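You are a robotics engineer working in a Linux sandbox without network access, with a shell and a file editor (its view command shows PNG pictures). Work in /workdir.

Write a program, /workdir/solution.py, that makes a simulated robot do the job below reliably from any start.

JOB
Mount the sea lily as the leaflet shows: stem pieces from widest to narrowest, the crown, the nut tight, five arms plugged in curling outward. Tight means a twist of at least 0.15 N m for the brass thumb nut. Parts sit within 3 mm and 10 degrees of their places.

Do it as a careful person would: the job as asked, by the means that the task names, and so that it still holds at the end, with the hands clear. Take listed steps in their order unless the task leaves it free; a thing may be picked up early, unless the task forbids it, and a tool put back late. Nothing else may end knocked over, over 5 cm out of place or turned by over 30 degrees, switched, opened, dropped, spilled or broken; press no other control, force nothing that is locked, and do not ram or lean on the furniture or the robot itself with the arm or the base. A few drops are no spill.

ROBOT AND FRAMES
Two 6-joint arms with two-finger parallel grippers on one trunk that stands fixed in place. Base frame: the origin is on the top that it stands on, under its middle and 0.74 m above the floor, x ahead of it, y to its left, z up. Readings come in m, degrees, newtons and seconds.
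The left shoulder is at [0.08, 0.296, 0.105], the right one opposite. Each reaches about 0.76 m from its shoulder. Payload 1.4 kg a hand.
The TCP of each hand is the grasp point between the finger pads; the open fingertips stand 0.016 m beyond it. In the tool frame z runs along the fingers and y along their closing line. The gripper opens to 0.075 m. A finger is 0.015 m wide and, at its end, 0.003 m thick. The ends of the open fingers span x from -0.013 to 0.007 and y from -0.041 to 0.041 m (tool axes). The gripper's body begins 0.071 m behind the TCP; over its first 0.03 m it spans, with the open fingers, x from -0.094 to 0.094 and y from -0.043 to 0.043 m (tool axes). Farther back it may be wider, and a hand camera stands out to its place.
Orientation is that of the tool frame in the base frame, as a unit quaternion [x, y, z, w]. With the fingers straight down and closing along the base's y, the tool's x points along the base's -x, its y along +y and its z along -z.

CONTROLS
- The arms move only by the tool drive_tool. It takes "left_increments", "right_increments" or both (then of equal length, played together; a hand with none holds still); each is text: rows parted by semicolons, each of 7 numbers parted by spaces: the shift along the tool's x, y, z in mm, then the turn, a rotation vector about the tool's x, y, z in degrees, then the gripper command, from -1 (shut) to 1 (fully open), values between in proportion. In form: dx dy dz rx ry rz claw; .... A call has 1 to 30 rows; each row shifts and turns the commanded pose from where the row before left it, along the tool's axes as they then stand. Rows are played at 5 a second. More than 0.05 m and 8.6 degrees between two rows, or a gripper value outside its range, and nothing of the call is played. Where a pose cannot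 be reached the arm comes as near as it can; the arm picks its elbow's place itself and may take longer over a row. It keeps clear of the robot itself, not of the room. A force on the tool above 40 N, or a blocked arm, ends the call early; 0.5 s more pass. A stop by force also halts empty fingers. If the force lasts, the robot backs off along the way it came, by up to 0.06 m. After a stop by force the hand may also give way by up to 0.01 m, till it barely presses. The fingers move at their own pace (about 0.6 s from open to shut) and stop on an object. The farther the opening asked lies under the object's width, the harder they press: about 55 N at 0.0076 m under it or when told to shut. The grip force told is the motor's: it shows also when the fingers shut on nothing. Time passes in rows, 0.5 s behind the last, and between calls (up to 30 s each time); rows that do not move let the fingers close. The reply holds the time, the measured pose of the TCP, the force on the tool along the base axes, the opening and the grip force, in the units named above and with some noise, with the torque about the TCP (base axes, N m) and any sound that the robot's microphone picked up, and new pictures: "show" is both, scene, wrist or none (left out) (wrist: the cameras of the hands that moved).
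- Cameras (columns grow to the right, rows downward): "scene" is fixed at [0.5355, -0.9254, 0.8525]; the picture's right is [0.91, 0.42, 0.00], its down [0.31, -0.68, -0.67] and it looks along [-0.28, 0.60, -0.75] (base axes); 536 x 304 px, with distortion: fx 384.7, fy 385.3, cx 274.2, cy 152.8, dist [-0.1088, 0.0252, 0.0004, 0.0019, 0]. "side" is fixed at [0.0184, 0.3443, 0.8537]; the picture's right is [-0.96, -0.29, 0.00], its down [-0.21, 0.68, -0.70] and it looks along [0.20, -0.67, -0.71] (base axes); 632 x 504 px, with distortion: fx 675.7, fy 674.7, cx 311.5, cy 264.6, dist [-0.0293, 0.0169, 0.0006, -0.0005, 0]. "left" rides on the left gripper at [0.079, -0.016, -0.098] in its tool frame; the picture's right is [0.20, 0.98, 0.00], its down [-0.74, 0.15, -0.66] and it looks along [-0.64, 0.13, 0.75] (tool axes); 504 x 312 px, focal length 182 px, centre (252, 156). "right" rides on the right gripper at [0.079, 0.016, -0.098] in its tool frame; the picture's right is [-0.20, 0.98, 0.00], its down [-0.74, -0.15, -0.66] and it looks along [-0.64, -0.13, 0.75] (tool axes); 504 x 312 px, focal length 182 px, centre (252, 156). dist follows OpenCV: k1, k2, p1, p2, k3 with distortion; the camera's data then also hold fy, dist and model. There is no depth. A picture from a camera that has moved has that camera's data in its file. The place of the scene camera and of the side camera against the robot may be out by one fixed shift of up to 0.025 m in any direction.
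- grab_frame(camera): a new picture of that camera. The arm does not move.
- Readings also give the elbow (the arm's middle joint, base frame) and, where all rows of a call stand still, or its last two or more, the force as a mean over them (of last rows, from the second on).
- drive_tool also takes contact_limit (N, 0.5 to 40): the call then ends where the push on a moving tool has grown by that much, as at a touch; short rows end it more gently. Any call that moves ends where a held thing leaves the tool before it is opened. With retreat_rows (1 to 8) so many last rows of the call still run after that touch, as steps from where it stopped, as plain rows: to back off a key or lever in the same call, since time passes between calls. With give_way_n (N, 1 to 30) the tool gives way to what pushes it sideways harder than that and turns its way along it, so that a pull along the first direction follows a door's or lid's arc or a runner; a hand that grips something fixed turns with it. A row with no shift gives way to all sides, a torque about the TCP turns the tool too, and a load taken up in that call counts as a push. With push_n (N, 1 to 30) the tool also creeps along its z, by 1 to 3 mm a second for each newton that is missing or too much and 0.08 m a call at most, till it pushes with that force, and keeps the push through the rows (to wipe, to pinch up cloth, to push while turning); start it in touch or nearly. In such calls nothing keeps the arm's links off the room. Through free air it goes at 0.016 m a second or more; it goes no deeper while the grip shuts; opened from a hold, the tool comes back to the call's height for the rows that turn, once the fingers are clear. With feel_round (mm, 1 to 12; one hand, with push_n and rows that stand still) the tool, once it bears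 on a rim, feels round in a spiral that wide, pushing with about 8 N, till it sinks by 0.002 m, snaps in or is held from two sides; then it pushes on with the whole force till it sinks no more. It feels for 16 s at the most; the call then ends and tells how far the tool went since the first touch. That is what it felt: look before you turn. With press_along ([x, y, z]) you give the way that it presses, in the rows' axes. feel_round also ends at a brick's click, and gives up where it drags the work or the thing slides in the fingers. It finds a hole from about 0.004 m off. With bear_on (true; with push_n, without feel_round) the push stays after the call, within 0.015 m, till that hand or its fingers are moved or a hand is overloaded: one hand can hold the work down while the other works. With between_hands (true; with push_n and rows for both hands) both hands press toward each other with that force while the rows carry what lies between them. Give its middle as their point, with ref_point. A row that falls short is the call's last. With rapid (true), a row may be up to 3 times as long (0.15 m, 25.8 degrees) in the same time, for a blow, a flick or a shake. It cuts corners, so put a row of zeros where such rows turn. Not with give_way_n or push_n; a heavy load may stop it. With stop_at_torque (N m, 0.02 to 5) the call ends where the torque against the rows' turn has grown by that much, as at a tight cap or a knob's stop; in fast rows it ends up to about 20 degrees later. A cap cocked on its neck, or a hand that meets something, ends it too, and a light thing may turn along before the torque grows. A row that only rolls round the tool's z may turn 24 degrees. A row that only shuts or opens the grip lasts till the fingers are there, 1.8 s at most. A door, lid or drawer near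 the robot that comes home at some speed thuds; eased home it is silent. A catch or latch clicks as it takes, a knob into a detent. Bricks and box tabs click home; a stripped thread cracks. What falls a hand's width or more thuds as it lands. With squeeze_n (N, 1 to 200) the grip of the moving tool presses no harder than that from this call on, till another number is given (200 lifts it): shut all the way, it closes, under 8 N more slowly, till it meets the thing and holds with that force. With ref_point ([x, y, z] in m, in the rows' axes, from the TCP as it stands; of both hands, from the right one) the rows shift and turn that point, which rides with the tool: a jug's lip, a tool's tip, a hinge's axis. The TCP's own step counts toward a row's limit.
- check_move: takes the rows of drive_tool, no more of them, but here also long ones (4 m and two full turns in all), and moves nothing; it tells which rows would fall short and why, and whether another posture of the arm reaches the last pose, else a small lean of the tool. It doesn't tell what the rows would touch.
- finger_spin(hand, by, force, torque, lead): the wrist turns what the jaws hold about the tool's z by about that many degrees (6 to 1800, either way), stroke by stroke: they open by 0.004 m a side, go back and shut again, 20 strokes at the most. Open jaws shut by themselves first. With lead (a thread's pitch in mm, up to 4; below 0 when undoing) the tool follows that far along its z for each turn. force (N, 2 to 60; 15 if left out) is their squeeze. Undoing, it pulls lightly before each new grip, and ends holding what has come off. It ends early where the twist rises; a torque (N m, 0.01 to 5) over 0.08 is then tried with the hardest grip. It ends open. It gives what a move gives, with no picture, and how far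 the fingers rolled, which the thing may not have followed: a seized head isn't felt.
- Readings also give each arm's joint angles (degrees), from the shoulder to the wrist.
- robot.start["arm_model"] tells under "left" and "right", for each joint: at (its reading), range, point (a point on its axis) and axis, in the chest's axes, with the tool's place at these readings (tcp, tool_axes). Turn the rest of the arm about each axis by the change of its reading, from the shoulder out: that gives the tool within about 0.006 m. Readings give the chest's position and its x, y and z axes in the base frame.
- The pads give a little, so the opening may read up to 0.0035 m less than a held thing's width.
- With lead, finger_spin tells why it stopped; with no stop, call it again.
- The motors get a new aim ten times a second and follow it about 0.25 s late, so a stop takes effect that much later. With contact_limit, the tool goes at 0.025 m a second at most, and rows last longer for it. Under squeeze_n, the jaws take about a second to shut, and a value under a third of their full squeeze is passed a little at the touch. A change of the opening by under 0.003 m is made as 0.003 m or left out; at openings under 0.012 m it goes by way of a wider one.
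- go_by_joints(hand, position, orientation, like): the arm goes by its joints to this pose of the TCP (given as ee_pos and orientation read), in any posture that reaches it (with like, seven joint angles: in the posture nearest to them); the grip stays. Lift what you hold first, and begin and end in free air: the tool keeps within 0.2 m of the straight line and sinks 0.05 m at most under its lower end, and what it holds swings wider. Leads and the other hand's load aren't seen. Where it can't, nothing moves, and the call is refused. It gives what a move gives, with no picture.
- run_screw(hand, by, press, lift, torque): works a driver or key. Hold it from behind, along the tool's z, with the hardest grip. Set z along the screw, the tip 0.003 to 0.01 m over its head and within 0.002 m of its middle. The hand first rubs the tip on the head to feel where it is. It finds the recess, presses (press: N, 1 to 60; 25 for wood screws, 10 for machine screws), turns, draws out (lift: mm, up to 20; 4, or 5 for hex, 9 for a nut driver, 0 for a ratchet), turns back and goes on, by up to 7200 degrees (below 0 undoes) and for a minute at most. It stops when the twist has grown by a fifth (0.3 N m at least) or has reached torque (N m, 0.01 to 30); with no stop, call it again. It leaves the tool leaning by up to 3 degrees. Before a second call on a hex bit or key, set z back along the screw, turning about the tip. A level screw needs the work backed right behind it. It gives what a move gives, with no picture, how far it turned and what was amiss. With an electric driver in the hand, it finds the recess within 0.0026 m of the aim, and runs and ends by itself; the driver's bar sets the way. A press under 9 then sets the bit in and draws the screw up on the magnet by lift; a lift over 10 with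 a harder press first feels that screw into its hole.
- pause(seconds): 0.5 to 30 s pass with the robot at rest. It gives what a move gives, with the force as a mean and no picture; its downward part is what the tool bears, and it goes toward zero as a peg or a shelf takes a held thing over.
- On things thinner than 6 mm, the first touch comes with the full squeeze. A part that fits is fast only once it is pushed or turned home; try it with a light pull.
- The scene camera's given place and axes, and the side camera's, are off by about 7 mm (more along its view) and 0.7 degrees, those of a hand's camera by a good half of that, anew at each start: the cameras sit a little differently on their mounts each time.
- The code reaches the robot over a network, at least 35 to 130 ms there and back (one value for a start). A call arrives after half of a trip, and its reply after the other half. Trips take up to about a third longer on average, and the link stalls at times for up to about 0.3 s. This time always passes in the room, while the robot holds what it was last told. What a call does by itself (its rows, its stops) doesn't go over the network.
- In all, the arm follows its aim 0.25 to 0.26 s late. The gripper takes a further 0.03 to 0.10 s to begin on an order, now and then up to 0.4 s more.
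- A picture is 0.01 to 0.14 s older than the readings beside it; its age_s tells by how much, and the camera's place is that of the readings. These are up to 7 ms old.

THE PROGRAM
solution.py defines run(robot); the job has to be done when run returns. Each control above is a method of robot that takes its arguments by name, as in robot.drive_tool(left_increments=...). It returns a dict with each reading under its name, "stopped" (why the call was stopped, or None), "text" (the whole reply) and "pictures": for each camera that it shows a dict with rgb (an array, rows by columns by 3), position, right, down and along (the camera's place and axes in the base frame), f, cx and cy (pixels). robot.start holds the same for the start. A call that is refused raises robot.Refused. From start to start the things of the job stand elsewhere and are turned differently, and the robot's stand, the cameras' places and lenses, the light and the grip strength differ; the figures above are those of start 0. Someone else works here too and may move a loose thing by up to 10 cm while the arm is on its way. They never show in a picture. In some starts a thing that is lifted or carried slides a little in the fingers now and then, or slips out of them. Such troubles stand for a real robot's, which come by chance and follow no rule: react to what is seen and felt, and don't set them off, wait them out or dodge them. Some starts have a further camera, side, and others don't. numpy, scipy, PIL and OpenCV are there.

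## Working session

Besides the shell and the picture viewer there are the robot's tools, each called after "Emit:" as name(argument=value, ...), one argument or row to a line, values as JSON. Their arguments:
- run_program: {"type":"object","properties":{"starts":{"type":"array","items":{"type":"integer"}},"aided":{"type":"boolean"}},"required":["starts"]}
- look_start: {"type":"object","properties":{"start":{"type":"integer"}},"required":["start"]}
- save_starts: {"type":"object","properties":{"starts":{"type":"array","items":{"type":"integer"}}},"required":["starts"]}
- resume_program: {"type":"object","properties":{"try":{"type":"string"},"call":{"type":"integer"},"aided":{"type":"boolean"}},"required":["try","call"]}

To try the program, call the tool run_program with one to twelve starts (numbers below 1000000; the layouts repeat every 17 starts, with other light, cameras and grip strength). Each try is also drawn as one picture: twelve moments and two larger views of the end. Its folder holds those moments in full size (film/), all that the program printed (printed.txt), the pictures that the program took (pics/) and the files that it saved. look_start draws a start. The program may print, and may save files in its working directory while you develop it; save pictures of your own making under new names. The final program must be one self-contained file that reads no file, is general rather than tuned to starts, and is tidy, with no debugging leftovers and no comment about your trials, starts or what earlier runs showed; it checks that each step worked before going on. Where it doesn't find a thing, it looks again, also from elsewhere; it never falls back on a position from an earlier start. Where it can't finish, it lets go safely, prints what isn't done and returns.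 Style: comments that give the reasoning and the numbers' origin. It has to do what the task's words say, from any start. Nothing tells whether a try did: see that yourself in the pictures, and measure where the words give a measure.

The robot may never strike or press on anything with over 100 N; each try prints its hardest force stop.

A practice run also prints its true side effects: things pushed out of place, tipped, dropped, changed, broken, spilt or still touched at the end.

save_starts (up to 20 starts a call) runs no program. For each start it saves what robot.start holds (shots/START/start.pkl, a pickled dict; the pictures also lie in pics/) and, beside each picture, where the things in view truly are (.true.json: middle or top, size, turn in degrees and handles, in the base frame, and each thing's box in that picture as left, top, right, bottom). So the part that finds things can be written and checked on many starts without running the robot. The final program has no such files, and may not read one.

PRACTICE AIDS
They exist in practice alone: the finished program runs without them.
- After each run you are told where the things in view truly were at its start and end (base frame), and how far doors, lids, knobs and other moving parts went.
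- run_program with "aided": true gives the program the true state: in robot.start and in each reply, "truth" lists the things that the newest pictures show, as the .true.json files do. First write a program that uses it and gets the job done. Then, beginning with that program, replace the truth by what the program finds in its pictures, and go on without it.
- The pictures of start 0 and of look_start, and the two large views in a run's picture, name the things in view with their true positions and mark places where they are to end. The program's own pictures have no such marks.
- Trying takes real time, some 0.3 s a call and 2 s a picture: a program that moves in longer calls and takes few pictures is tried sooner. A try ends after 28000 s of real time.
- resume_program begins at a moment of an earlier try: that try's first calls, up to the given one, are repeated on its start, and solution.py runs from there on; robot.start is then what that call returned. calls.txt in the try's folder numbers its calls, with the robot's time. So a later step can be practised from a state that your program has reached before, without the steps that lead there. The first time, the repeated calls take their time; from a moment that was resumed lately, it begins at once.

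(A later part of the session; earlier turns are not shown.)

```bash
cd /workdir && cat src/c_find.py src/d_shapes.py
```

```text
# ---------------------------------------------------------------- finding things
# Sizes are in m and were measured from the hand camera's pictures.

TOPS = {'stem': 0.020, 'crown': 0.030, 'nut': 0.012}
BORE_RADIUS, SOCKET_OUT, CROWN_RADIUS = 0.0034, 0.02125, 0.0292


def pale(rgb):
    """Bright on ivory, brass and wood; at most half of that on the red top and the grey slab."""
    return np.maximum(rgb[..., 1] - 0.75 * rgb[..., 2], 1)


def circle(middle, radius, angles):
    """Points of a level circle and the way it runs there."""
    angles = np.asarray(angles, float)
    return middle + radius * heading(angles), heading(angles + 90)


def polygon(corners, count, margin=0.12):
    """Points on the sides of a polygon and the way it runs there."""
    sides = np.roll(corners, -1, 0) - corners
    share = np.linspace(margin, 1 - margin, count)[:, None, None]
    return (corners + share * sides).reshape(-1, 3), np.tile(sides / norm(sides)[:, None], (count, 1))


def fit_edges(edges, start, spread, reaches=(3, 1.5, 1.2)):
    """Moves a model's numbers until its outlines lie on the pictures' edges.

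    edges(x) lists (view, image, points, directions, sign); with a sign, the image has to get
    brighter (1) or darker (-1) toward the left of the outline. Returns the numbers, their
    standard errors and, for each point, whether an edge lies there.
    """
    x, spread = np.array(start, float), np.array(spread, float)

    def pixels(numbers):
        return np.vstack([view.pixels(points) for view, _, points, _, _ in edges(numbers)])

    for reach in reaches:
        steps = np.arange(-reach - 1, reach + 1.01, 0.25)
        normals, slopes = [], []
        for view, image, points, directions, sign in edges(x):
            at = view.pixels(points)
            along = view.pixels(points + 1e-4 * directions) - at
            left = np.c_[along[:, 1], -along[:, 0]] / norm(along)[:, None]
            change = 4 * gaussian_filter1d(sample(image, at[:, None] + steps[:, None] * left[:, None]), 2, 1, 1)
            normals.append(left)
            slopes.append((sign * change.mean(2) if sign else norm(change))[:, 3:-3] * view.sees(points, False)[:, None])
        normals, slopes, steps = np.vstack(normals), np.vstack(slopes), steps[3:-3]
        rows, peak = np.arange(len(slopes)), np.clip(slopes.argmax(1), 1, len(steps) - 2)
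        a, b, c = (slopes[rows, peak + k] for k in (-1, 0, 1))
        found = (b > 2) & (b >= a) & (b >= c)
        offset = steps[peak] + 0.25 * np.clip(0.5 * (a - c) / np.minimum(a + c - 2 * b, -1e-9), -1, 1)
        here = pixels(x)
        jac = np.array([((pixels(x + 1e-5 * e) - here) * normals).sum(1) for e in np.eye(len(x))]).T / 1e-5
        step = np.zeros(len(x))
        for turn in range(8):
            weight = found / (1 + ((offset - jac @ step) / max(0.35, reach * 0.6 ** turn)) ** 2) ** 2 / 0.3 ** 2
            hess = jac.T @ (jac * weight[:, None]) + np.diag(spread ** -2)
            step = np.linalg.solve(hess, jac.T @ (weight * offset) + (start - x) / spread ** 2)
        x = x + step
    return x, np.sqrt(np.diag(np.linalg.inv(hess))), found & (np.abs(offset - jac @ step) < 0.7)


def hole_middle(view, guess, radius=BORE_RADIUS):
    """The middle of a dark round hole in a level face, as the centre of its darkness."""
    image, middle = pale(view.rgb), np.array(guess, float)
    for _ in range(4):
        grid = level_grid(middle, 0.006, 0.0003, middle[2])
        out, shade = norm(grid - middle), view.colours(grid, image)[..., 0]
        face = np.median(shade[(out > radius + 0.0015) & (out < radius + 0.0026)])
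        dark = np.clip((0.85 - shade / face) / 0.25, 0, 1) * (out < radius + 0.0013)
        if dark.sum() < 30:
            return None
        middle = (grid * dark[..., None]).sum((0, 1)) / dark.sum()
    return middle


Disc = namedtuple('Disc', 'kind top radius view')


def find_discs(view):
    """The stem pieces, crown and nut that stand on the table in this picture.

    Seen from above, each is a pale disc round a dark bore. Its far rim stands clear against the
    table and gives the radius; the near rim blends into its own side.
    """
    z, step = TOPS['stem'], 0.001
    image, height = pale(view.rgb), view.eye[2] - z
    reach = min(0.34, 2.0 * height)
    grid = level_grid(view.eye + 0.4 * reach * heading(bearing(view.pose[:3, 2])), reach, step, z)
    shade = np.log(np.maximum(cv2.GaussianBlur(view.colours(grid, image)[..., 0], (0, 0), 0.8), 1))
    ring = (np.abs(np.hypot(*np.mgrid[-7:8, -7:8]) - 6) < 0.5).astype(np.uint8)
    depth = cv2.GaussianBlur(cv2.erode(shade, ring) - shade, (0, 0), 1)
    peaks = (depth > 0.12) & (depth == cv2.dilate(depth, np.ones((7, 7)))) & view.sees(grid, False)
    discs, radii = [], np.arange(0.0055, 0.036, 0.00025)
    for guess in grid[peaks & (norm((grid - view.eye)[..., :2]) < reach)]:
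        middle = hole_middle(view, guess)
        if middle is None:
            continue
        spokes = heading(bearing(middle - view.eye) + np.linspace(-100, 100, 25))
        profiles = view.colours(middle + radii[:, None] * spokes[:, None], image)[..., 0]
        face = np.median(profiles[:, 1:6])
        rough = np.median(radii[(profiles < 0.68 * face).argmax(1)])
        fall = gaussian_filter1d(profiles, 3, 1, 1) * (np.abs(radii - rough) < 0.003)
        rims = radii[fall.argmin(1)]
        radius = np.median(rims)
        beyond = middle + (radius + 0.004) * spokes
        outside = view.colours(beyond)
        true_rim = ((np.abs(rims - radius) < 0.0007 + 0.04 * radius) & (pale(outside) < 0.66 * face)
                    & (outside[:, 0] > 1.12 * outside[:, 1]) & view.sees(beyond, False))
        if not 0.007 < radius < 0.034 or true_rim.mean() < 0.6:
            continue
        colour, table = np.median(view.colours(middle + 0.0065 * spokes), 0), np.median(outside[true_rim], 0)
        brassy = colour[1] / (colour[2] + 1) > 1.5 * table[1] / (table[2] + 1)
        kind = 'crown' if radius > 0.024 else 'nut' if brassy else 'stem'
        top = view.slide(middle, TOPS[kind])
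        discs.append(Disc(kind, top, rims[true_rim].mean() * (view.eye[2] - top[2]) / height, view))
    return discs


def group_discs(discs, within):
    """Sightings sorted into one list for each thing, the nearest sighting first."""
    groups = []
    for disc in sorted(discs, key=lambda d: norm(d.top - d.view.eye)):
        for group in groups:
            if group[0].kind == disc.kind and norm(group[0].top - disc.top) < within:
                group.append(disc)
                break
        else:
            groups.append([disc])
    return groups


def level_marks(views):
    """The parts' bores, whose heights are known, as marks for calibrate()."""
    groups = group_discs([d for view in views for d in find_discs(view)], 0.018)
    return [(group[0].top[2], [(views.index(d.view), d.view.pixels(d.top)) for d in group])
            for group in groups if len({d.view for d in group}) == len(group) > 1]


def socket_outlines(x, z, sockets):
    """Sockets of a crown at (x, y, yaw): 6.4 by 4.5 mm, 21.25 mm from its middle."""
    corners = np.array([(-3.2, -2.25, 0), (3.2, -2.25, 0), (3.2, 2.25, 0), (-3.2, 2.25, 0)]) / 1000 + [SOCKET_OUT, 0, 0]
    sides = [polygon(place(frame([x[0], x[1], z], rot(UP * x[2]) @ yawed(72 * k)), corners), 4, 0.22) for k in sockets]
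    return np.vstack([points for points, _ in sides]), np.vstack([directions for _, directions in sides])


def fit_crown(view, top, yaw, free):
    """(x, y, yaw of socket 0) of a crown whose top is near `top`, and the share of the free sockets' edges found."""
    image, round_it = pale(view.rgb), np.arange(0, 360, 10)

    def rim(x):
        return view, view.rgb, *circle(np.r_[x[:2], top[2]], CROWN_RADIUS, round_it), 0

    middle = np.r_[fit_edges(lambda x: [rim(x)], top[:2], [0.002] * 2, (4, 2, 1.2))[0], top[2]]
    yaws = np.arange(0, 72.0) if yaw is None else np.degrees(yaw) + np.arange(-30.0, 31)
    spokes = heading(yaws[:, None] + 72 * np.array(free))

    def shade(out, aside=0.0):
        return np.log(np.maximum(view.colours(middle + out * spokes + aside * np.cross(UP, spokes), image)[..., 0], 1))

    dark = np.minimum(shade(SOCKET_OUT, 0.0048), shade(SOCKET_OUT, -0.0048))
    dark = np.clip(dark - (shade(SOCKET_OUT) + shade(SOCKET_OUT + 0.0015)) / 2, -0.1, 1).sum(1)
    x, _, good = fit_edges(lambda x: [(view, image, *socket_outlines(x, top[2], free), 0), rim(x)],
                           [*middle[:2], np.radians(yaws[gaussian_filter1d(dark, 2).argmax()])], [0.001, 0.001, 0.05],
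                           (1.5, 1.2, 1.2))
    return x, good[:-len(round_it)].mean()



def stack_height(view, rod):
    """Where the dark rod comes out of the pale stack."""
    z = np.arange(0.02, 0.165, 0.001)
    near_side = rod + 0.003 * heading(bearing(view.eye - rod)) + z[:, None] * UP
    shade = np.log(np.maximum(view.colours(near_side, pale(view.rgb))[:, 0], 1))
    fall = np.convolve(shade, np.repeat([-1, 1], 10), 'valid')
    return z[10 + fall.argmax()] + 0.002  # the bore's dark gap begins that much lower

# Outlines about the rod and about the holder's middle, their heights, and their tints beside the table's.
# The holder is plain: its sides look like its top, so on the near side its foot makes the outline.
Shape = namedtuple('Shape', 'name corners tint plain')
SLAB = Shape('base', np.array([(-90, 12.4, 26), (-60, -62.4, 26), (55, -62.3, 26), (87.7, -25.2, 26),
                               (80, 39.7, 26), (30, 67.7, 26), (-49.9, 60.1, 26)]) / 1000, np.array([-0.31, -0.05]), False)
HOLDER = Shape('arm holder', np.array([(-90, -30, 20), (90, -30, 20), (90, 30, 20), (-90, 30, 20)]) / 1000,
               np.array([-0.12, 0.30]), True)
TABLE_TINT = (0.32, 0.06)


def tint(rgb):
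    """Red over green and green over blue, as logarithms: shade does not change them."""
    return -np.diff(np.log(np.maximum(rgb, 0) + 4), axis=-1)


def likeness(tints, to):
    return np.exp(-((tints - to) ** 2).sum(-1) / (2 * 0.1 ** 2))


def flat_pose(x):
    return frame([x[0], x[1], 0], rot(UP * x[2]))


def search_shape(views, shape, middle, half):
    """Rough place of a flat block: its own tint inside its footprint and the table's round it."""
    step = 0.004
    grid = level_grid(middle, half + 0.1, step, shape.corners[0, 2])
    votes, count = np.zeros(grid.shape[:2], np.float32), np.zeros(grid.shape[:2], np.float32)
    for view in views:
        valid = view.sees(grid) & view.sees(grid * [1, 1, 0]) & (norm(grid - view.eye) < 3.5 * view.eye[2])
        tints, table = tint(view.colours(np.array([grid, grid * [1, 1, 0]]))), np.array(TABLE_TINT)
        for _ in range(2):
            weight = likeness(tints[1], table) * valid + 1e-9
            table = (tints[1] * weight[..., None]).sum((0, 1)) / weight.sum()
        # A place is in the footprint only if the block shows both at its top's height and at the table's.
        toward = (tints - table) @ shape.tint / norm(shape.tint)
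        strong = np.clip(toward - norm(shape.tint), 0, 0.5)[..., None] * shape.tint / norm(shape.tint)
        votes += valid * (likeness(tints - strong, table + shape.tint).min(0) - likeness(tints, table).max(0))
        count += valid
    evidence = votes / np.maximum(count, 1)
    best = (-1, None)
    for yaw in np.radians(np.arange(0, 360, 4)):
        inside = np.zeros((59, 59), np.uint8)
        outline = place(flat_pose([0, 0, yaw]), shape.corners)[:, 1::-1] / step + 29
        cv2.fillPoly(inside, [np.round(outline * 16).astype(np.int32)], 1, shift=4)
        round_it = cv2.dilate(inside, np.ones((7, 7), np.uint8)) - inside
        score = cv2.filter2D(evidence, -1, inside / inside.sum() - round_it / round_it.sum())[25:-25, 25:-25]
        if score.max() > best[0]:
            at = grid[25:-25, 25:-25][np.unravel_index(score.argmax(), score.shape)]
            best = (score.max(), np.array([at[0], at[1], yaw]))
    return best


def fit_shape(views, shape, x, reaches=(4, 2, 1.5)):
    """Exact place (x, y, yaw) of a block from its outline, or None where too little of that shows."""
    top, directions = polygon(shape.corners, 14)
    shown = []
    for view in views:
        inward = ((place(inverse(flat_pose(x)), view.eye) - top) * np.cross(UP, directions)).sum(1)
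        points = np.where((inward < 0)[:, None] & shape.plain, top * [1, 1, 0], top)
        part = view.sees(place(flat_pose(x), points))
        if part.mean() > 0.25:
            shown.append((view, points[part], directions[part]))
    if not shown:
        return None

    def edges(x):
        pose = flat_pose(x)
        return [(view, view.rgb, place(pose, points), ways @ pose[:3, :3].T, 0) for view, points, ways in shown]

    x, error, good = fit_edges(edges, x, [0.01, 0.01, 0.1], reaches)
    return x if good.mean() > 0.45 and error[:2].max() < 0.0005 else None


def find_shape(views, shape, middle, half):
    score, x = search_shape(views, shape, middle, half)
    return fit_shape(views, shape, x) if score > 0.6 else None


def easel_blocks(spots):
    """The leaflet's easel as stacked obstacles, from the spots on its printed face.

    The face is 0.42 m wide and 0.265 m high, and rises at 60 degrees.
    """
    spots = spots[(spots[:, 2] > 0.008) & (spots[:, 2] < 0.28) & (norm(spots - [0.55, -0.1, 0.1]) < 0.45)]
    best = (0, None, None)
    for yaw in range(-20, 110) if len(spots) else ():
        feet = spots @ heading(yaw) - spots[:, 2] / np.tan(np.radians(60))
        close = np.abs(feet[:, None] - feet) < 0.004
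        best = max(best, (close.sum(1).max(), yaw, close[close.sum(1).argmax()]), key=lambda b: b[0])
    count, yaw, on_face = best
    if count < 15:
        return np.zeros((0, 8))
    spots, back, along = spots[on_face], heading(yaw), heading(yaw + 90)
    foot = np.median(spots @ back - spots[:, 2] / np.tan(np.radians(60)))
    low, high = np.percentile(spots @ along, [1, 99])
    half = max(0.21, 0.42 - (high - low) / 2 - 0.012)  # the part that wasn't seen may lie at either end
    fronts = foot + np.arange(12) * 0.022 / np.tan(np.radians(60))
    return np.vstack([block(back * (front + foot + 0.2) / 2 + along * (low + high) / 2, 0.022 * (k + 1),
                            half=((foot + 0.2 - front) / 2, half), yaw=np.radians(yaw))
                      for k, front in enumerate(fronts)])
```

```bash
cd /workdir && cat src/d_t_parts.py src/e_hand.py
```

```text
# ---------------------------------------------------------------- the parts' shapes

Part = namedtuple('Part', 'kind radius height')
PARTS = {name: Part(kind, radius, TOPS[kind]) for name, kind, radius in [
    ('widest stem piece', 'stem', 0.0178), ('wide stem piece', 'stem', 0.0155),
    ('middling stem piece', 'stem', 0.01325), ('narrow stem piece', 'stem', 0.0109),
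    ('narrowest stem piece', 'stem', 0.00885), ('crown', 'crown', CROWN_RADIUS), ('nut', 'nut', 0.0113)]}
# An arm as balls (x, y, z, radius) about the top of its peg; it curls toward x.
ARM = np.array([(0, 0, -9, 3), (0, 0, -4, 3), (0, 0, 0, 4.3), (0.45, 0, 10, 4), (1.3, 0, 20, 3.7), (2.4, 0, 30, 3.5),
                (4.1, 0, 40, 3.3), (7.2, 0, 50, 3.1), (12.9, 0, 60, 3), (21.5, 0, 70, 2.7), (33, 0, 78, 2.5),
                (38, 0, 81, 2)]) / 1000
PEG, ARM_LEAN = 0.012, np.radians(2.3)


def stands(pose):
    return abs(pose[2, 2]) > 0.7


def upright(name, pose):
    """Stem pieces and the nut are alike at both ends."""
    return name != 'arm' and stands(pose) and (pose[2, 2] > 0 or name != 'crown')


def part_balls(name, pose):
    """A part as balls. A round part's frame lies in its middle, with z along its bore."""
    if name == 'arm':
        return np.c_[place(pose, ARM[:, :3]), np.maximum(ARM[:, 3], 0.0045)]  # with its feathers
    return np.array([[*pose[:3, 3], PARTS[name].radius]])


def part_blocks(name, pose):
    if name == 'arm':
        return np.vstack([block(b, b[2] + b[3], b[3], foot=b[2] - b[3]) for b in part_balls(name, pose)])
    _, radius, height = PARTS[name]
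    return block(pose[:3, 3], 2 * pose[2, 3] - lowest(name, pose), radius if stands(pose) else np.hypot(radius, height / 2))


def lowest(name, pose):
    if name == 'arm':
        return (place(pose, ARM[:, :3])[:, 2] - ARM[:, 3]).min()
    _, radius, height = PARTS[name]
    return pose[2, 3] - height / 2 * abs(pose[2, 2]) - radius * norm(pose[:2, 2])


def settled(name, pose, floor=0.0):
    """How a part comes to rest that is let go of in this pose."""
    if name != 'arm':
        axis = UP * np.sign(pose[2, 2]) if stands(pose) else heading(bearing(pose[:3, 2]))
        across = heading(90 if stands(pose) else bearing(axis) + 90)
        pose = frame(pose[:3, 3], np.c_[np.cross(across, axis), across, axis])
    return shifted(pose, (floor - lowest(name, pose)) * UP)


def stalk_grasp(stand, swing, lean):
    """A grasp on a standing arm, `swing` degrees round from straight behind its curl.

    It is 42 mm up the stalk, so that the camera clears the table and the crown.
    """
    low, high = place(stand, ARM[[6, 7], :3])
    turn = bearing(stand[:3, 0]) - swing
    tip = -np.arctan2(heading(turn + 90) @ (high - low), (high - low)[2])  # lays the pads along the stalk
    axes = rot(heading(turn) * tip) @ facing(turn, lean)
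    return frame(0.8 * low + 0.2 * high - 0.005 * axes[:, 2], axes)


def in_sight(point, eye, balls, margin):
    """Whether the line from a point to the eye passes all balls."""
    way = (eye - point) / norm(eye - point)
    along = np.maximum((balls[:, :3] - point) @ way, 0)
    return (norm(balls[:, :3] - point - along[:, None] * way) > balls[:, 3] + margin).all()

# ---------------------------------------------------------------- moving

NO_LOAD = np.zeros((0, 4))


def block(middle, top, radius=0.0, half=(0, 0), yaw=0.0, foot=-1.0):
    """An upright obstacle: a box with half sides `half`, grown by `radius`."""
    return np.array([[middle[0], middle[1], yaw, *half, radius, foot, top]])


@lru_cache(None)
def hand_balls(opening):
    """The gripper as balls (x, y, z, radius) in the tool frame."""
    balls = [(0.079, 0.015, -0.098, 0.024), (0.04, 0.01, -0.115, 0.018)]  # the camera and its stalk
    for z in (0.012, 0.006, 0, -0.008, -0.018, -0.03, -0.044, -0.06):
        # Each finger is a wedge: it thickens toward the body, and its back slopes at 45 degrees.
        radius = np.interp(-z, [-0.013, 0.008, 0.017, 0.044], [0.0016, 0.0033, 0.0047, 0.0105])
        front, back = 0.006 - radius, z - 0.018 + radius
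        for x in np.linspace(front, min(front, back), 2 + int(abs(front - back) / (2.5 * radius))):
            balls += [(x, side * (opening / 2 + radius), z, radius) for side in (1, -1)]
    balls += [(x, y, -0.086, 0.015) for x in np.linspace(-0.08, -0.006, 5) for y in np.linspace(-0.03, 0.03, 4)]
    return np.array(balls)


def clearance(balls, blocks):
    """The least distance from any ball to any block or to the table."""
    dx, dy = balls[:, None, 0] - blocks[:, 0], balls[:, None, 1] - blocks[:, 1]
    cos, sin = np.cos(blocks[:, 2]), np.sin(blocks[:, 2])
    level = np.hypot(np.maximum(np.abs(dx * cos + dy * sin) - blocks[:, 3], 0),
                     np.maximum(np.abs(dy * cos - dx * sin) - blocks[:, 4], 0)) - blocks[:, 5]
    upright = np.maximum(balls[:, None, 2] - blocks[:, 7], blocks[:, 6] - balls[:, None, 2])
    apart = np.hypot(np.maximum(level, 0), np.maximum(upright, 0)) + np.minimum(np.maximum(level, upright), 0)
    return (np.minimum(apart.min(1), balls[:, 2]) - balls[:, 3]).min()


def claw_for(opening):
    return np.clip(opening / 0.0375 - 1, -1, 1)


class Hand:
    """The right hand, driven in true coordinates."""

    def __init__(self, robot):
        self.robot, self.model = robot, Model(robot.start)
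        self.arm = self.model.arm
        self.q, self.side = self.model.joints(robot.start), np.zeros(6)
        self.opening = robot.start['right_width']  # the opening last asked for
        self.load = NO_LOAD  # what it holds, as balls in the tool frame
        self.note(robot.start)

    def note(self, reply):
        q = self.model.joints(reply)
        self.side = self.side_at(q)
        self.q, self.reply, self.width = q, reply, reply['right_width']
        self.force = np.array(reply.get('right_mean force', reply['right_ft_force']))
        self.halted = bool(reply.get('stopped')) or 'out of reach' in reply['text']
        self.view = View(self.model, reply, self.side) if 'right' in reply.get('pictures', {}) else None

    def side_at(self, q):
        return np.clip(self.side + (q - self.q) / np.radians(0.12), -1, 1)

    @property
    def pose(self):
        return self.model.tool(self.q, self.side)

    def joints_for(self, pose, near=None, room=1.5):
        """Readings for a true pose that keep `room` degrees off the joints' limits, or None."""
        q = self.model.readings_for(pose, 0, near)
        return q if self.arm.room(q) >= room else None

    def rows(self, poses, first=None):
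        """Rows that lead through poses as the motors read them.

        They start from the reading, not from the last command, so whatever the arm trails by
        is carried along and made up for.
        """
        last, rows = self.arm.chain(self.q if first is None else first)[0], []
        for pose in poses:
            step = inverse(last) @ pose
            rows.append([*step[:3, 3] * 1000, *np.degrees(rotvec(step[:3, :3]))])
            last = pose
        return rows

    def text(self, rows):
        return ';'.join(' '.join(f'{value:.4f}' for value in [*row, claw_for(self.opening)][:7]) for row in rows)

    def play(self, rows, look=False, **options):
        """Plays rows; False if they were cut short."""
        rows = list(rows) + [[0] * 6] * (2 if look else 0)  # a picture lags, so the hand rests first
        for first in range(0, len(rows), 30):
            if look and first + 30 >= len(rows):
                options['show'] = 'wrist'
            self.note(self.robot.drive_tool(right_increments=self.text(rows[first:first + 30]), **options))
            if len(self.load) and self.width < 0.5 * self.held_width:
                self.load = NO_LOAD
                raise Slipped('a part slipped out of the fingers')
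            if self.halted:
                return False
        return True

    def line(self, pose, step=0.02, onward=False, shake=0.0, **options):
        """Goes straight to a true pose.

        onward: the rows start at the last aim instead, as they have to when the hand was held back.
        shake: degrees by which the joints swing on the way, which takes the sticking out of them.
        """
        q = self.model.readings_for(pose, self.side, self.q)
        if q is None:
            raise Trouble('a pose is out of reach')
        first = self.aim if onward else self.q
        q = self.model.readings_for(pose, self.side_at(q), q)
        start = self.arm.chain(first)[0]
        way = gap(start, self.arm.chain(q)[0])
        count = int(max(norm(way[:3]) / step, np.degrees(norm(way[3:])) / 6)) + 1
        poses = [stepped(start, way * k / count) for k in range(1, count + 1)]
        if shake:
            poses += poses[-1:] * 5
            swing = self.arm.jacobian(q)[1] @ np.radians([0.5, 1, -1, 1, 0.8, 0.8]) * shake
            fade = np.minimum(1, np.arange(len(poses))[::-1] / 4)
            poses = [stepped(p, swing * f * (-1) ** k) for k, (p, f) in enumerate(zip(poses[::-1], fade[::-1]))][::-1]
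        self.aim = q
        return self.play(self.rows(poses, first), **options)

    def settle(self, pose, within=0.0008, tries=4):
        """Friction leaves the arm a millimetre or two off; a few nudges take that out.

        False if the hand stays far off: something is in its way, and more nudges would only press harder.
        """
        before = np.inf
        for _ in range(tries):
            off = gap(self.pose, pose)
            if norm(off[:3]) < within and np.degrees(norm(off[3:])) < 1 or norm(off[:3]) > max(0.003, 0.7 * before):
                break
            before = norm(off[:3])
            self.line(pose, shake=1.0)
        return norm(gap(self.pose, pose)[:3]) < 0.004

    def touch(self, point, start, depth):
        """Lowers a held point (tool frame) from `start` until it is held up. Returns its height there."""
        axes = self.pose[:3, :3]
        self.settle(frame(start - axes @ point, axes), 0.001, 2)
        self.aim = self.q
        for down in np.arange(0.004, depth + 0.003, 0.004):
            self.line(frame(start - down * UP - axes @ point, axes), 0.002, onward=True, shake=1.0)
            z = place(self.pose, point)[2]
            if z > start[2] - down + 0.0025:
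                self.line(frame([*start[:2], z + 0.003] - axes @ point, axes), onward=True)
                return z
        raise Trouble('felt nothing where the part is to go')

    def feed(self, point, target, end, spacing, taps=70, shake=1.0):
        """Lowers a held point (tool frame) from over `target` to the height `end`, through any hole that it meets.

        Neither hole nor hand is known to better than half a millimetre. So wherever the point is
        held up, it is lifted and tried again at the next place of a spiral.
        """
        axes, middle = self.pose[:3, :3], np.array(target[:2])
        bias, z, tried = np.zeros(2), target[2], 0

        def go(xy, height, **options):
            self.line(frame(np.r_[xy + bias, height] - axes @ point, axes), 0.002, onward=True, **options)
            return place(self.pose, point)

        self.aim, spot, level = self.q, middle, z
        for _ in range(taps):
            aim = max(z - 0.006, end - 0.002)
            at = go(spot, aim, shake=shake)
            say('   tap', tried, (spot - target[:2]) * 1000, 'aim %.1f' % ((aim - target[2]) * 1000), (at - target) * 1000, self.force)
            if at[2] < end + 0.0005:
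                return True
            bias += 0.5 * (spot - at[:2])
            if at[2] < level - 0.004:
                middle, level, tried = at[:2], at[2], 0
            if at[2] < aim + 0.002:
                z = aim
                continue
            tried += 1
            go(spot, at[2] + 0.001)
            spot, z = middle + spacing * np.sqrt(tried) * heading(137.5 * tried)[:2], at[2] + 0.002
            go(spot, z + 0.001, shake=shake)
        return False

    def look(self):
        self.play([], look=True)
        return self.view

    def grip(self, opening, **options):
        self.opening = opening
        self.play([[0] * 6] * 3, **options)

    def hold(self, load):
        self.load, self.held_width = load, self.width

    def release(self, opening, **options):
        self.load = NO_LOAD
        self.grip(opening, **options)

    def balls(self, q, opening=None, load=None):
        """Hand, load, wrist and forearm as balls in the room."""
        pose, _, at = self.arm.chain(q + self.model.errors(q, 0, self.model.x))
        opening = max(self.opening, self.width) if opening is None else opening
        local = np.vstack([hand_balls(round(opening, 3)), self.load if load is None else load])
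        knuckle = place(pose, [-0.044, 0, -0.125])
        links = [np.linspace(a, b, n) for a, b, n in ((knuckle, at[4], 3), (at[4], at[3], 3), (at[3], at[2], 7))]
        middles = place(self.model.stand(self.model.x), np.vstack([place(pose, local[:, :3]), *links]))
        return np.c_[middles, np.r_[local[:, 3], [0.036] * 13]]

    def between(self, a, b, step):
        """Joint angles from a to b, so close that the hand moves by about `step` between them."""
        tools = [self.arm.chain(q)[0] for q in np.linspace(a, b, 9)]
        ways = np.array([gap(p, n) for p, n in zip(tools, tools[1:])])
        count = int(8 * max(norm(ways[:, :3]).max(), 0.25 * norm(ways[:, 3:]).max()) / step) + 1
        return np.linspace(a, b, count + 1)[1:]

    def route(self, goal, blocks, margin=0.015):
        """Joint angles to pass on a short clear way to the goal, or None."""
        nodes = [self.q, goal]
        for q in (self.q, goal):
            pose = self.model.tool(q)
            turn = bearing(pose[:3, 3] - self.arm.foot)
            stops = [shifted(pose, UP * up - pose[:3, 2] * back)
                     for up, back in ((0.04, 0), (0.09, 0), (0.14, 0), (0, 0.06), (0.02, 0.12))]
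            stops += [frame(self.arm.foot + out * heading(turn) + z * UP, facing(turn, lean))
                      for out, z, lean in ((0.18, 0.13, 5), (0.17, 0.23, 25), (0.26, 0.32, 42), (0.4, 0.25, 35))]
            nodes += [n for n in map(self.joints_for, stops) if n is not None]
        nodes = np.array(nodes)
        free = [clearance(self.balls(q), blocks) for q in nodes]
        need = [min(margin, room - 0.3 * abs(room) - 0.0005) if k < 2 else margin for k, room in enumerate(free)]
        cost = norm((nodes[:, None] - nodes) * [1.3, 1, 1, 0.7, 0.7, 0.3]) + 0.15
        blocked = np.less(free, need)
        cost[blocked], cost[:, blocked] = 0, 0
        checked = set()
        while True:
            came = shortest_path(cost, indices=0, return_predecessors=True)[1]
            if came[1] < 0:
                return None
            way = [1]
            while way[0] != 0:
                way.insert(0, came[way[0]])
            for a, b in zip(way, way[1:]):
                if (a, b) not in checked:
                    path = self.between(nodes[a], nodes[b], 0.008)
                    # Near a tight start or goal, the room asked for grows with the distance from it.
                    out = 0.002 * np.arange(1, len(path) + 1)
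                    wanted = np.minimum(margin, np.minimum(need[a] + out - out[0], need[b] + out[-1] - out))
                    if any(clearance(self.balls(q), blocks) < w for q, w in zip(path, wanted)):
                        cost[a, b] = 0
                        break
                    checked.add((a, b))
            else:
                return nodes[way]

    def travel(self, pose, blocks, look=False):
        """Goes to a pose through free air."""
        for _ in range(3):
            goal = self.joints_for(pose)
            way = None if goal is None else self.route(goal, blocks)
            if way is None:
                raise Trouble('found no clear way for the arm')
            path = []
            for a, b in zip(way, way[1:]):
                steps = self.between(a, b, 0.028)
                path += [(2 * a + steps[0]) / 3, *steps[:-1], (2 * b + np.vstack([a, steps])[-2]) / 3, b]
            if self.play(self.rows(self.arm.chain(q)[0] for q in path), look=look):
                return self.view
            if self.reply['stopped']:
                raise Trouble('the arm was stopped on its way')
        raise Trouble('the arm did not get to its goal')

    def allowed(self, stops):
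        """Whether the robot would let the hand pass these (pose, opening) without meeting itself."""
        joints, claws = [self.q], []
        for pose, opening in stops:
            q = self.joints_for(pose)
            if q is None:
                return False
            steps = list(self.between(joints[-1], q, 0.15))
            joints, claws = joints + steps, claws + [claw_for(opening)] * len(steps)
        rows = self.rows(self.arm.chain(q)[0] for q in joints[1:])
        rows = self.text([*row, claw] for row, claw in zip(rows, claws))
        return 'fall short' not in self.robot.check_move(right_increments=rows)['text']
```

```bash
cd /workdir && cat src/f_job.py src/g_parts.py
```

```text
# ---------------------------------------------------------------- the job

ROD_TOP, CROWN_TOP, HOLDFAST_TOP, SLAB_TOP = 0.176, 0.166, 0.036, 0.026
ARM_OPENING = 0.02
RAISED = np.array([0, 0, 0, 0, 0, 0, 1, 1])  # a block's heights
# Hand poses to look from: distance and bearing from the arm's foot, height, turn of the camera from that
# bearing, lean. They pass over or short of the rod and exercise every joint.
SURVEY = [(0.27, -60, 0.15, 45, 0), (0.25, -60, 0.15, 100, 0), (0.2, -55, 0.2, 45, 20), (0.16, -35, 0.15, 0, -4),
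          (0.15, 0, 0.15, 0, -4), (0.15, 35, 0.15, 0, -4), (0.17, 65, 0.16, 0, 0), (0.23, 65, 0.15, -100, 0),
          (0.22, 55, 0.21, -50, 28), (0.25, 30, 0.22, -35, 30), (0.24, 5, 0.25, 0, 32), (0.27, -15, 0.22, 35, 27),
          (0.3, -35, 0.195, 20, 15), (0.37, -35, 0.2, 35, 30), (0.38, -15, 0.22, -15, 27)]


def name_of(disc):
    name = min((n for n in PARTS if PARTS[n].kind == disc.kind), key=lambda n: abs(PARTS[n].radius - disc.radius))
    return name if abs(PARTS[name].radius - disc.radius) < 0.0015 else None


def low_grip(axes):
    """The TCP's height at which the hand passes 3.5 mm over the table."""
    balls = hand_balls(0.03)
    return 0.0035 - (balls[:, :3] @ axes[2] - balls[:, 3]).min()


def opening_for(name):
    return ARM_OPENING + 0.01 if name == 'arm' else min(0.075, 2 * PARTS[name].radius + 0.018)


class Job:
    def __init__(self, robot):
        self.hand = Hand(robot)
        self.foot = self.hand.arm.foot
        self.base = self.holder = self.crown = None  # each (x, y, yaw)
        self.easel = np.zeros((0, 8))
        self.loose = {}  # name: pose, of the parts that stand or lie about
        self.mounted, self.offsets = [], []
        self.waiting, self.plugged = list(range(5)), []  # the holder's and the crown's holes that have an arm
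        self.carried = self.held = None  # the name of the part in the hand, and its pose there

    # ---- the scene

    def polar(self, out, turn, z, twist, lean):
        return frame(self.foot + out * heading(turn) + z * UP, facing(turn + twist, lean))

    def turn_to(self, point):
        return bearing(point[:2] - self.foot[:2])

    def twist_of(self, pose):
        """By how much the hand's camera looks to the left of straight out."""
        return wrap(bearing(pose[:3, 1]) - 90 - self.turn_to(pose[:3, 3]))

    @property
    def rod(self):
        return np.r_[self.base[:2], 0]

    @property
    def stack_top(self):
        return HOLDFAST_TOP + sum(PARTS[name].height for name in self.mounted)

    def stand_of(self, hole, holder=None):
        """The frame of the arm in a hole of the holder. Its peg has play, so it leans toward its curl."""
        pose = flat_pose(self.holder if holder is None else holder)
        return pose @ frame([0.034 * (hole - 2), 0, 0.02], yawed(90) @ rot([0, ARM_LEAN, 0]))

    def socket_of(self, k):
        """The frame of an arm seated in a socket of the crown."""
        turn = np.degrees(self.crown[2]) + 72 * k
        return frame(np.r_[self.crown[:2], CROWN_TOP] + SOCKET_OUT * heading(turn), yawed(turn))

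    def blocks(self, but=()):
        """Everything that the arm has to keep clear of. `but` may name parts, 'holder' and sockets."""
        blocks = [self.easel, block([0, 0], 1.0, 0.045)]
        if 'foot' not in but:
            blocks.append(block(self.foot, 0.16, 0.045))
        blocks += [part_blocks(name, pose) for name, pose in self.loose.items() if name not in but]
        if self.base is not None:
            if 'slab' not in but:
                blocks.append(block(self.rod, SLAB_TOP + 0.001, 0.03, (0.06, 0.038), self.base[2]))
            z = HOLDFAST_TOP
            blocks += [block(self.rod, z, 0.03), block(self.rod, ROD_TOP, 0.003)]
            for part in map(PARTS.get, self.mounted):
                blocks.append(block(self.rod, z + part.height, part.radius, foot=z))
                z += part.height
        if self.holder is not None and 'holder' not in but:
            blocks.append(block(self.holder, 0.021, 0, (0.09, 0.03), self.holder[2]))
            blocks += [part_blocks('arm', self.stand_of(hole)) for hole in self.waiting]
        blocks += [part_blocks('arm', self.socket_of(k)) for k in self.plugged if k not in but]
        return np.vstack(blocks)

    def clear(self, poses, opening, blocks, margin=0.004, room=3):
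        """Whether the empty hand can take these poses, that far from the blocks and off the table."""
        for pose in poses:
            q = self.hand.joints_for(pose, room=room)
            if q is None:
                return False
            if clearance(self.hand.balls(q, opening, NO_LOAD) + margin * np.r_[UP, 0], blocks + margin * RAISED) < margin:
                return False
        return True

    # ---- looking

    def look_at(self, point, distances, twists=(0, 20, -20, 40, -40), slopes=(42, 35, 50, 28, 58), liked=None):
        """A picture in which the point lies 19 degrees short of the fingers' way: between its top and the fingers.

        The camera takes the first distance, slope (from upright) and twist that it can, if possible at a place
        that is `liked`.
        """
        hand, blocks, places = self.hand, self.blocks(), []
        for distance, slope, twist in product(distances, slopes, twists):
            turn = self.turn_to(point) + twist
            places.append((point - distance * facing(turn, slope)[:, 2], facing(turn, slope - 19)))
        for eye, axes in sorted(places, key=lambda p: bool(liked) and not liked(p[0])):
            pose = frame(eye - axes @ hand.model.mount()[:3, 3], axes)
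            q = hand.joints_for(pose, room=3)
            if q is None or clearance(hand.balls(q), blocks) < 0.012 or self.off_foot(q) < 0.07:
                continue
            if hand.route(q, blocks) is not None:
                return hand.travel(pose, blocks, look=True)
        raise Trouble('found no place to look from')

    def off_foot(self, q):
        """How far the hand keeps from the axis of the arm's own pedestal."""
        balls = self.hand.balls(q, 0.075, NO_LOAD)[:-13]
        return clearance(balls + [0, 0, 1, 0], block(self.foot, 1.17))

    def tour(self, near):
        """Pictures from the places of the survey, first from those that look toward `near`."""
        poses = [self.polar(*stop) for stop in SURVEY]
        for pose in sorted(poses, key=lambda p: norm(place(p, [0, 0, p[2, 3] / -p[2, 2]])[:2] - near[:2])):
            q = self.hand.joints_for(pose)
            if q is not None and clearance(self.hand.balls(q), self.blocks()) > 0.012:
                if self.hand.route(q, self.blocks()) is not None:
                    yield self.hand.travel(pose, self.blocks(), look=True)

    def locate(self, shape, last, views):
        """Where the slab or the holder is, by these pictures or else by more of them."""
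        x = fit_shape(views, shape, last)
        if x is not None and norm(x[:2] - last[:2]) < 0.003:
            return x
        more, views = self.tour(last), list(views)
        while views[-1] is not None:
            x = find_shape(views[-3:], shape, last, 0.14)
            if x is not None:
                return x
            views.append(next(more, None))
        raise Trouble(f'the {shape.name} is nowhere to be seen')

    def locate_holder(self, views):
        holder = self.locate(HOLDER, self.holder, views)
        self.holder = np.r_[holder[:2], self.holder[2] + wrap(holder[2] - self.holder[2], np.pi)]

    def take_in(self, views):
        """Notes the parts that stand upright on the table in these pictures."""
        discs = [d for view in views for d in find_discs(view)]
        crowns = [d for d in discs if d.kind == 'crown']
        # A socket of the crown, or the holdfast round the rod, can pass for a stem piece.
        discs = [d for d in discs if d.kind == 'crown' or not any(norm((d.top - c.top)[:2]) < 0.036 for c in crowns)]
        discs = [d for d in discs if norm((d.top - self.rod)[:2]) > 0.06]
        found = {}
        for group in sorted(group_discs(discs, 0.005), key=len):
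            name = name_of(group[0]._replace(radius=np.median([d.radius for d in group[:3]])))
            if name and name not in self.mounted:
                found[name] = frame(group[0].top * [1, 1, 0.5])
        self.loose.update(found)
        return found

    def survey(self):
        """Looks at the table from many sides, learns the arm's errors from that, and finds the things."""
        hand = self.hand
        views = [hand.travel(self.polar(*stop), self.blocks(), look=True) for stop in SURVEY]
        calibrate(hand.model, views)
        for _ in range(2):
            spots, misfit = calibrate(hand.model, views, level_marks(views), rounds=8)
        self.easel = easel_blocks(spots)
        self.base = find_shape(views, SLAB, self.foot + 0.32 * heading(0), 0.2)
        self.holder = find_shape(views, HOLDER, self.foot + 0.48 * heading(-18), 0.24)
        if misfit > 1 or self.base is None or self.holder is None:
            raise Trouble('could not make out the base and the holder')

        def curls_at(holder):
            tips = np.vstack([place(self.stand_of(hole, holder), ARM[-4:-1, :3]) for hole in range(5)])
            return sum(np.clip(tint(v.colours(tips))[:, 1], 0, 0.4).mean() for v in views if v.sees(tips).all())

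        self.holder = max(self.holder, self.holder + [0, 0, np.pi], key=curls_at)
        self.take_in(views)
        self.views = views

    # ---- taking parts from the table

    def seek(self, name):
        """Looks round until the part shows, standing or fallen."""
        self.hand.opening = 0.075
        for view in self.tour(self.last_seen):
            if name in self.take_in([view]):
                return
        raise Trouble(f'the {name} is nowhere to be seen')

    def grasp_on(self, name, pose, yaw, lean, short=0.0):
        """A grasp across a round part, with the TCP `short` of its middle."""
        axes, part = facing(yaw, lean), PARTS[name]
        floor = lowest(name, pose)
        z = floor + part.height - 0.008 if stands(pose) else pose[2, 3]
        return frame([*(pose[:3, 3] - short * heading(yaw))[:2], max(z, floor + low_grip(axes))], axes)

    def hover_over(self, grasp):
        out = (grasp[:3, 3] - self.foot) * [1, 1, 0]
        return shifted(grasp, 0.04 * UP + out / norm(out) * np.clip(0.125 - norm(out), 0, 0.03))

    def fits(self, name, grasp, ask=True):
        """Whether a grasp is within reach and clear of other things and of the robot itself.

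        Near its own pedestal only the robot can tell; it is asked about a place 4 mm nearer still.
        """
        hand, hover, opening = self.hand, self.hover_over(grasp), opening_for(name)
        if not self.clear([grasp, hover], opening, self.blocks(but=[name, 'foot'] + ['slab'] * (grasp[2, 3] > 0.038))):
            return False
        room, turn = self.off_foot(hand.joints_for(grasp)), self.turn_to(grasp[:3, 3])
        if room > 0.08 or room < 0.01 or not ask:
            return room > 0.08
        before = self.polar(0.22, turn, 0.12, np.clip(self.twist_of(grasp), -90, 90), 0)
        return hand.allowed([(before, 0.075), (shifted(hover, -0.004 * heading(turn)), 0.075),
                             (shifted(grasp, -0.004 * heading(turn)), opening)])

    def lean_for_rod(self, name):
        """The least lean with which the wrist can hold the part over the rod."""
        over = self.rod + (ROD_TOP + PARTS[name].height + 0.016) * UP
        for lean in range(8, 41, 2):
            if self.hand.joints_for(frame(over, facing(self.turn_to(over), lean)), room=3) is not None:
                return lean
        raise Trouble('the rod is out of reach')

    def final_grasps(self, name, pose):
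        """Grasps with which the part can be brought to its place."""
        if upright(name, pose):
            lean, turn = self.lean_for_rod(name), self.turn_to(pose[:3, 3])
            for more, twist in product((0, 8, 16), (0, -20, 20, -40, 40, -60, 60, -80, 80)):
                yield self.grasp_on(name, pose, turn + twist, lean + more)

    def grasps(self, name, pose, leans, short=0.0):
        turn = self.turn_to(pose[:3, 3])
        yaws = turn + np.array([-30, -45, 45, -15, -60, 60, 0]) if stands(pose) else bearing(pose[:3, 2]) + np.array([0, 180])
        return [self.grasp_on(name, pose, yaw, lean, short) for lean in leans for yaw in yaws]

    def tipping_grasps(self, name, pose):
        """(grasp, lean to set down at) that bring a fallen part a quarter turn nearer to upright.

        Camera and gripper keep the hand between -40 and 48 degrees of lean on the table. A part that is
        set down up to 18 degrees short of upright falls the rest of the way.
        """
        for first, then in ((-40, 48), (48, -40), (-32, 48), (40, -40), (-24, 48)):
            for grasp in [] if upright(name, pose) else self.grasps(name, pose, [first]):
                after = facing(0, then) @ grasp[:3, :3].T @ pose[:3, 2]
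                if abs(after[2]) < 0.1 if stands(pose) else after[2] > 0.9 or name != 'crown':
                    yield grasp, then

    def spot_for(self, name, held, lean, wanted=lambda pose: True):
        """A pose of the hand that sets the part down on a free spot of the table, or None."""
        here = self.loose[name][:3, 3] if name in self.loose else self.hand.pose[:3, 3]
        spots = [self.foot + out * heading(turn) for out in (0.19, 0.22, 0.25, 0.29) for turn in range(-40, 80, 10)]
        others = self.blocks(but=[name]) + [0, 0, 0, 0, 0, 0, -1, 1]
        for spot, twist in product(sorted(spots, key=lambda s: norm(s - here)), (-40, 40, 0, -60, 60)):
            pose = frame(spot, facing(self.turn_to(spot) + twist, lean) @ held[:3, :3])
            goal = pose @ inverse(held)
            rise = max(0.0005 - lowest(name, pose), low_grip(goal[:3, :3]) - 0.001 - goal[2, 3]) * UP
            pose, goal = shifted(pose, rise), shifted(goal, rise)
            if clearance(part_balls(name, pose) + [0, 0, 0.1, 0], others) > 0.025:
                if self.fits(name, goal, ask=False) and wanted(pose):
                    return goal
        return None

    def plan(self, name):
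        """A grasp on a loose part and, unless that grasp will do, where to set the part down for a better one."""
        pose = self.loose[name]
        for grasp in self.final_grasps(name, pose):
            if self.fits(name, grasp):
                return grasp, None

        def handy(there):
            there = settled(name, there)
            ahead = chain(self.final_grasps(name, there), (grasp for grasp, _ in self.tipping_grasps(name, there)))
            return any(self.fits(name, grasp, ask=False) for grasp in ahead)

        # Close to its own foot the arm gets in only by leaning back, and at last with the very fingertips.
        shifting = ((grasp, lean) for short, leans in ((0, (0, -10, 15, -20, 30, -30, -40, 42)), (0.009, (-30, -40)))
                    for lean in leans for grasp in self.grasps(name, pose, [lean], short))
        for grasp, lean in chain(self.tipping_grasps(name, pose), shifting):
            if self.fits(name, grasp):
                goal = self.spot_for(name, inverse(grasp) @ pose, lean, handy)
                if goal is not None:
                    return grasp, goal
        raise Trouble(f'the {name} is out of reach')

    def pick(self, name, grasp):
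        """Lifts a loose part. False if it is no longer there, or the fingers did not get it."""
        hand, before = self.hand, self.loose[name]
        self.last_seen, hand.opening = before[:3, 3], 0.075
        view = hand.travel(self.hover_over(grasp), self.blocks(), look=True)
        if name not in self.take_in([view]):
            say('not seen', name)
            del self.loose[name]
            return False
        if norm(gap(before, self.loose[name]) * [1, 1, 1, 0.02, 0.02, 0.02]) > 0.004:
            say('moved', name, (self.loose[name] - before)[:3, 3] * 1000)
            return False
        grasp = self.loose[name] @ inverse(before) @ grasp
        hand.opening = opening_for(name)
        hand.line(shifted(grasp, 0.006 * UP))
        there = hand.settle(grasp, 0.0012)
        hand.grip(0, look=True)
        say('grip', name, there, hand.width, hand.reply['right_grasp_force'], (inverse(hand.pose) @ self.loose[name])[:3, 3] * 1000)
        if abs(hand.width + 0.002 - 2 * (0.0038 if name == 'arm' else PARTS[name].radius)) > 0.003:
            hand.grip(opening_for(name))
            hand.line(self.hover_over(grasp))
            return False
        self.carry(name, self.loose.pop(name), grasp)
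        hand.line(self.hover_over(grasp))
        return True

    def carry(self, name, pose, grasp):
        """Notes how the part lies in the hand. The fingers have drawn it to their middle."""
        self.carried, self.held = name, inverse(self.hand.pose) @ pose
        self.held[1, 3] = (inverse(grasp) @ pose)[1, 3]
        self.hand.hold(part_balls(name, self.held))

    def put_down(self, goal):
        hand, name = self.hand, self.carried
        hand.travel(self.hover_over(goal), self.blocks())
        hand.line(shifted(goal, 0.008 * UP))
        hand.settle(goal, 0.0015)
        self.loose[name] = settled(name, hand.pose @ self.held)
        hand.release(opening_for(name))
        hand.line(self.hover_over(goal))

    def take(self, name):
        """Gets a part into the hand so that it can be brought to its place."""
        for _ in range(12):
            if name not in self.loose:
                self.seek(name)
            grasp, goal = self.plan(name)
            say('plan', name, self.loose[name][:3, 3] * 1000, self.twist_of(grasp), lean_of(grasp), None if goal is None else (goal[:3, 3] * 1000, self.twist_of(goal), lean_of(goal)))
            if self.pick(name, grasp):
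                if goal is None:
                    return
                self.put_down(goal)
        raise Trouble(f'could not take hold of the {name}')
```

```bash
cd /workdir && cat src/h_stack.py
```

```text
    # ---- stem, crown and nut

    @property
    def bias(self):
        """By how much the hand had to miss the rod, as it was seen, to get the pieces on."""
        return np.sum(self.offsets, 0) / (len(self.offsets) + 0.5) + np.zeros(3)

    def wring(self, pose_at, start, end, step=5, **options):
        """Leads the hand through the poses pose_at(start ... end); False if it was stopped."""
        hand = self.hand
        joints = [hand.model.readings_for(pose_at(turn), hand.side, hand.q)
                  for turn in np.linspace(start, end, int(abs(end - start) / step) + 2)[1:]]
        if any(q is None for q in joints):
            raise Trouble('a pose is out of reach')
        return hand.play(hand.rows(hand.arm.chain(q)[0] for q in joints), **options)

    def swing_round(self, middle, by, **options):
        """Turns the hand about an upright axis."""
        start, axis = self.hand.pose, frame([*middle[:2], 0])
        return self.wring(lambda turn: axis @ frame([0, 0, 0], yawed(turn)) @ inverse(axis) @ start, 0, by, 3, **options)

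    def bring_to_rod(self, name):
        """Takes a part over the rod. Returns its bore's lower end (tool frame), the hand's axes and a picture."""
        hand = self.hand
        self.take(name)
        up = self.held[:3, 2] * np.sign((hand.pose @ self.held)[2, 2])
        point = self.held[:3, 3] - up * PARTS[name].height / 2
        for _ in range(3):
            axes, before = facing(self.turn_to(self.rod), lean_of(hand.pose)), self.base
            axes = rot(np.cross(axes @ up, UP)) @ axes
            # 14 mm over the rod leave room for a part that has slid down in the fingers.
            view = hand.travel(frame(self.rod + (ROD_TOP + 0.014) * UP - axes @ point, axes), self.blocks(), look=True)
            self.last_seen = self.rod
            base = self.locate(SLAB, before, [view])
            say('at rod', hand.width, (base - before) * 1000)
            if norm(base[:2] - before[:2]) < 0.002 and hand.view is view:
                return point, axes, view
            self.base = base
            say('base moved', base - before)
        raise Trouble('the base does not stay in its place')

    def is_mounted(self, name, view):
        """Whether this part is the top of the stack."""
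        top = self.stack_top + PARTS[name].height
        if name == 'crown':
            return fit_crown(view, self.rod + top * UP, None, range(5))[1] > 0.4
        say('stack', (stack_height(view, self.rod) - top) * 1000)
        return abs(stack_height(view, self.rod) - top) < 0.009

    def mount(self, name, again):
        """Slides a stem piece or the crown on the rod."""
        hand = self.hand
        if again and self.is_mounted(name, self.look_at(self.rod + 0.13 * UP, (0.2, 0.24))):
            return self.mounted.append(name)
        point, axes, view = self.bring_to_rod(name)
        start = self.rod + self.bias + (ROD_TOP + 0.009) * UP
        hand.settle(frame(start - axes @ point, axes))
        if not hand.feed(point, start, ROD_TOP - 0.02, 0.0007):
            raise Trouble(f'the {name} does not go on the rod')
        self.offsets.append((place(hand.pose, point) - self.rod) * [1, 1, 0])
        # The hand follows the part down as far as the rod's tip leaves room under the gripper's body.
        seat = frame(self.rod + self.offsets[-1] + (self.stack_top + 0.001) * UP - axes @ point, axes)
        hand.line(shifted(seat, max(0, ROD_TOP - 0.066 - seat[2, 3]) * UP), step=0.008)
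        if name == 'crown':
            # The leaflet has one arm over the slab's long side.
            yaw = fit_crown(view, place(view.tool, point) + TOPS['crown'] * UP, None, range(5))[0][2]
            self.swing_round(self.rod, wrap(np.degrees(self.base[2] - yaw) - 90, 72))
        hand.release(min(0.075, opening_for(name) + 0.01))
        hand.line(frame([*hand.pose[:2, 3], ROD_TOP + 0.025], hand.pose[:3, :3]))
        hand.line(frame(self.rod + (ROD_TOP + 0.025) * UP, axes), look=True)
        view = self.look_at(self.rod + CROWN_TOP * UP, (0.18, 0.21)) if name == 'crown' else hand.view
        if not self.is_mounted(name, view):
            raise Trouble(f'the {name} is not on the stack')
        self.mounted.append(name)

    def screw_nut(self, again):
        hand = self.hand
        point, axes, _ = self.bring_to_rod('nut')
        # Over the thread the nut sinks by only 4 mm, so a slide in the fingers has to be felt for first.
        tip = self.rod + self.bias + ROD_TOP * UP
        slid = hand.touch(point, tip + 0.01 * UP + 0.0065 * axes[:, 1], 0.014) - (ROD_TOP - 0.001)
        say('nut touch', slid * 1000)
        slid = slid if slid > 0.002 else 0
        hand.settle(frame(tip + (slid + 0.003) * UP - axes @ point, axes), 0.0005)
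        if not hand.feed(point, tip + (slid + 0.003) * UP, ROD_TOP + slid - 0.0035, 0.0007):
            raise Trouble('the nut does not go on the rod')
        z = ROD_TOP - 0.0045

        def at(turn):
            return frame(self.rod + (z + slid) * UP + yawed(turn) @ (self.bias / 2 - axes @ point) + self.bias / 2, yawed(turn) @ axes)

        def now():
            return wrap(bearing(hand.pose[:3, 1]) - bearing(axes[:, 1]))

        swing = next(s for s in range(55, 15, -5) if all(hand.joints_for(at(t), room=3) is not None for t in (s, -s)))
        idle, turned = [], 0
        for stroke in range(70):
            before = now()
            free = self.wring(at, before, -swing, stop_at_torque=0.2)
            turned += before - now()
            z = max(ROD_TOP - 0.0095, z - (before - now()) / 360 * 0.001)
            twist = hand.reply['right_wrist_torque'][2]
            say('stroke', stroke, '%.0f' % turned, hand.width, twist, hand.force)
            if free:
                idle.append(twist)
            else:
                hand.aim, goal = hand.q, now()
                while goal > -swing and twist - np.median(idle or [0]) < 0.28:
                    goal -= 4
                    hand.line(at(goal), onward=True)
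                    twist = hand.reply['right_wrist_torque'][2]
                    say('  more', '%.1f %.1f' % (goal, now()), twist)
                if twist - np.median(idle or [0]) >= 0.28:
                    break
            hand.release(0.034)
            slid = 0
            self.wring(at, now(), swing, step=8)
            hand.settle(at(swing), 0.0007, 2)
            hand.grip(0)
            if abs(hand.width - 2 * PARTS['nut'].radius) > 0.003:
                raise Trouble('the nut has come off the rod')
        else:
            raise Trouble('the nut does not get tight')
        say('nut tight', turned, twist - np.median(idle or [0]))
        hand.release(0.045)
        self.mounted.append('nut')
        hand.line(shifted(hand.pose, 0.012 * UP - 0.03 * heading(self.turn_to(self.rod))))
```

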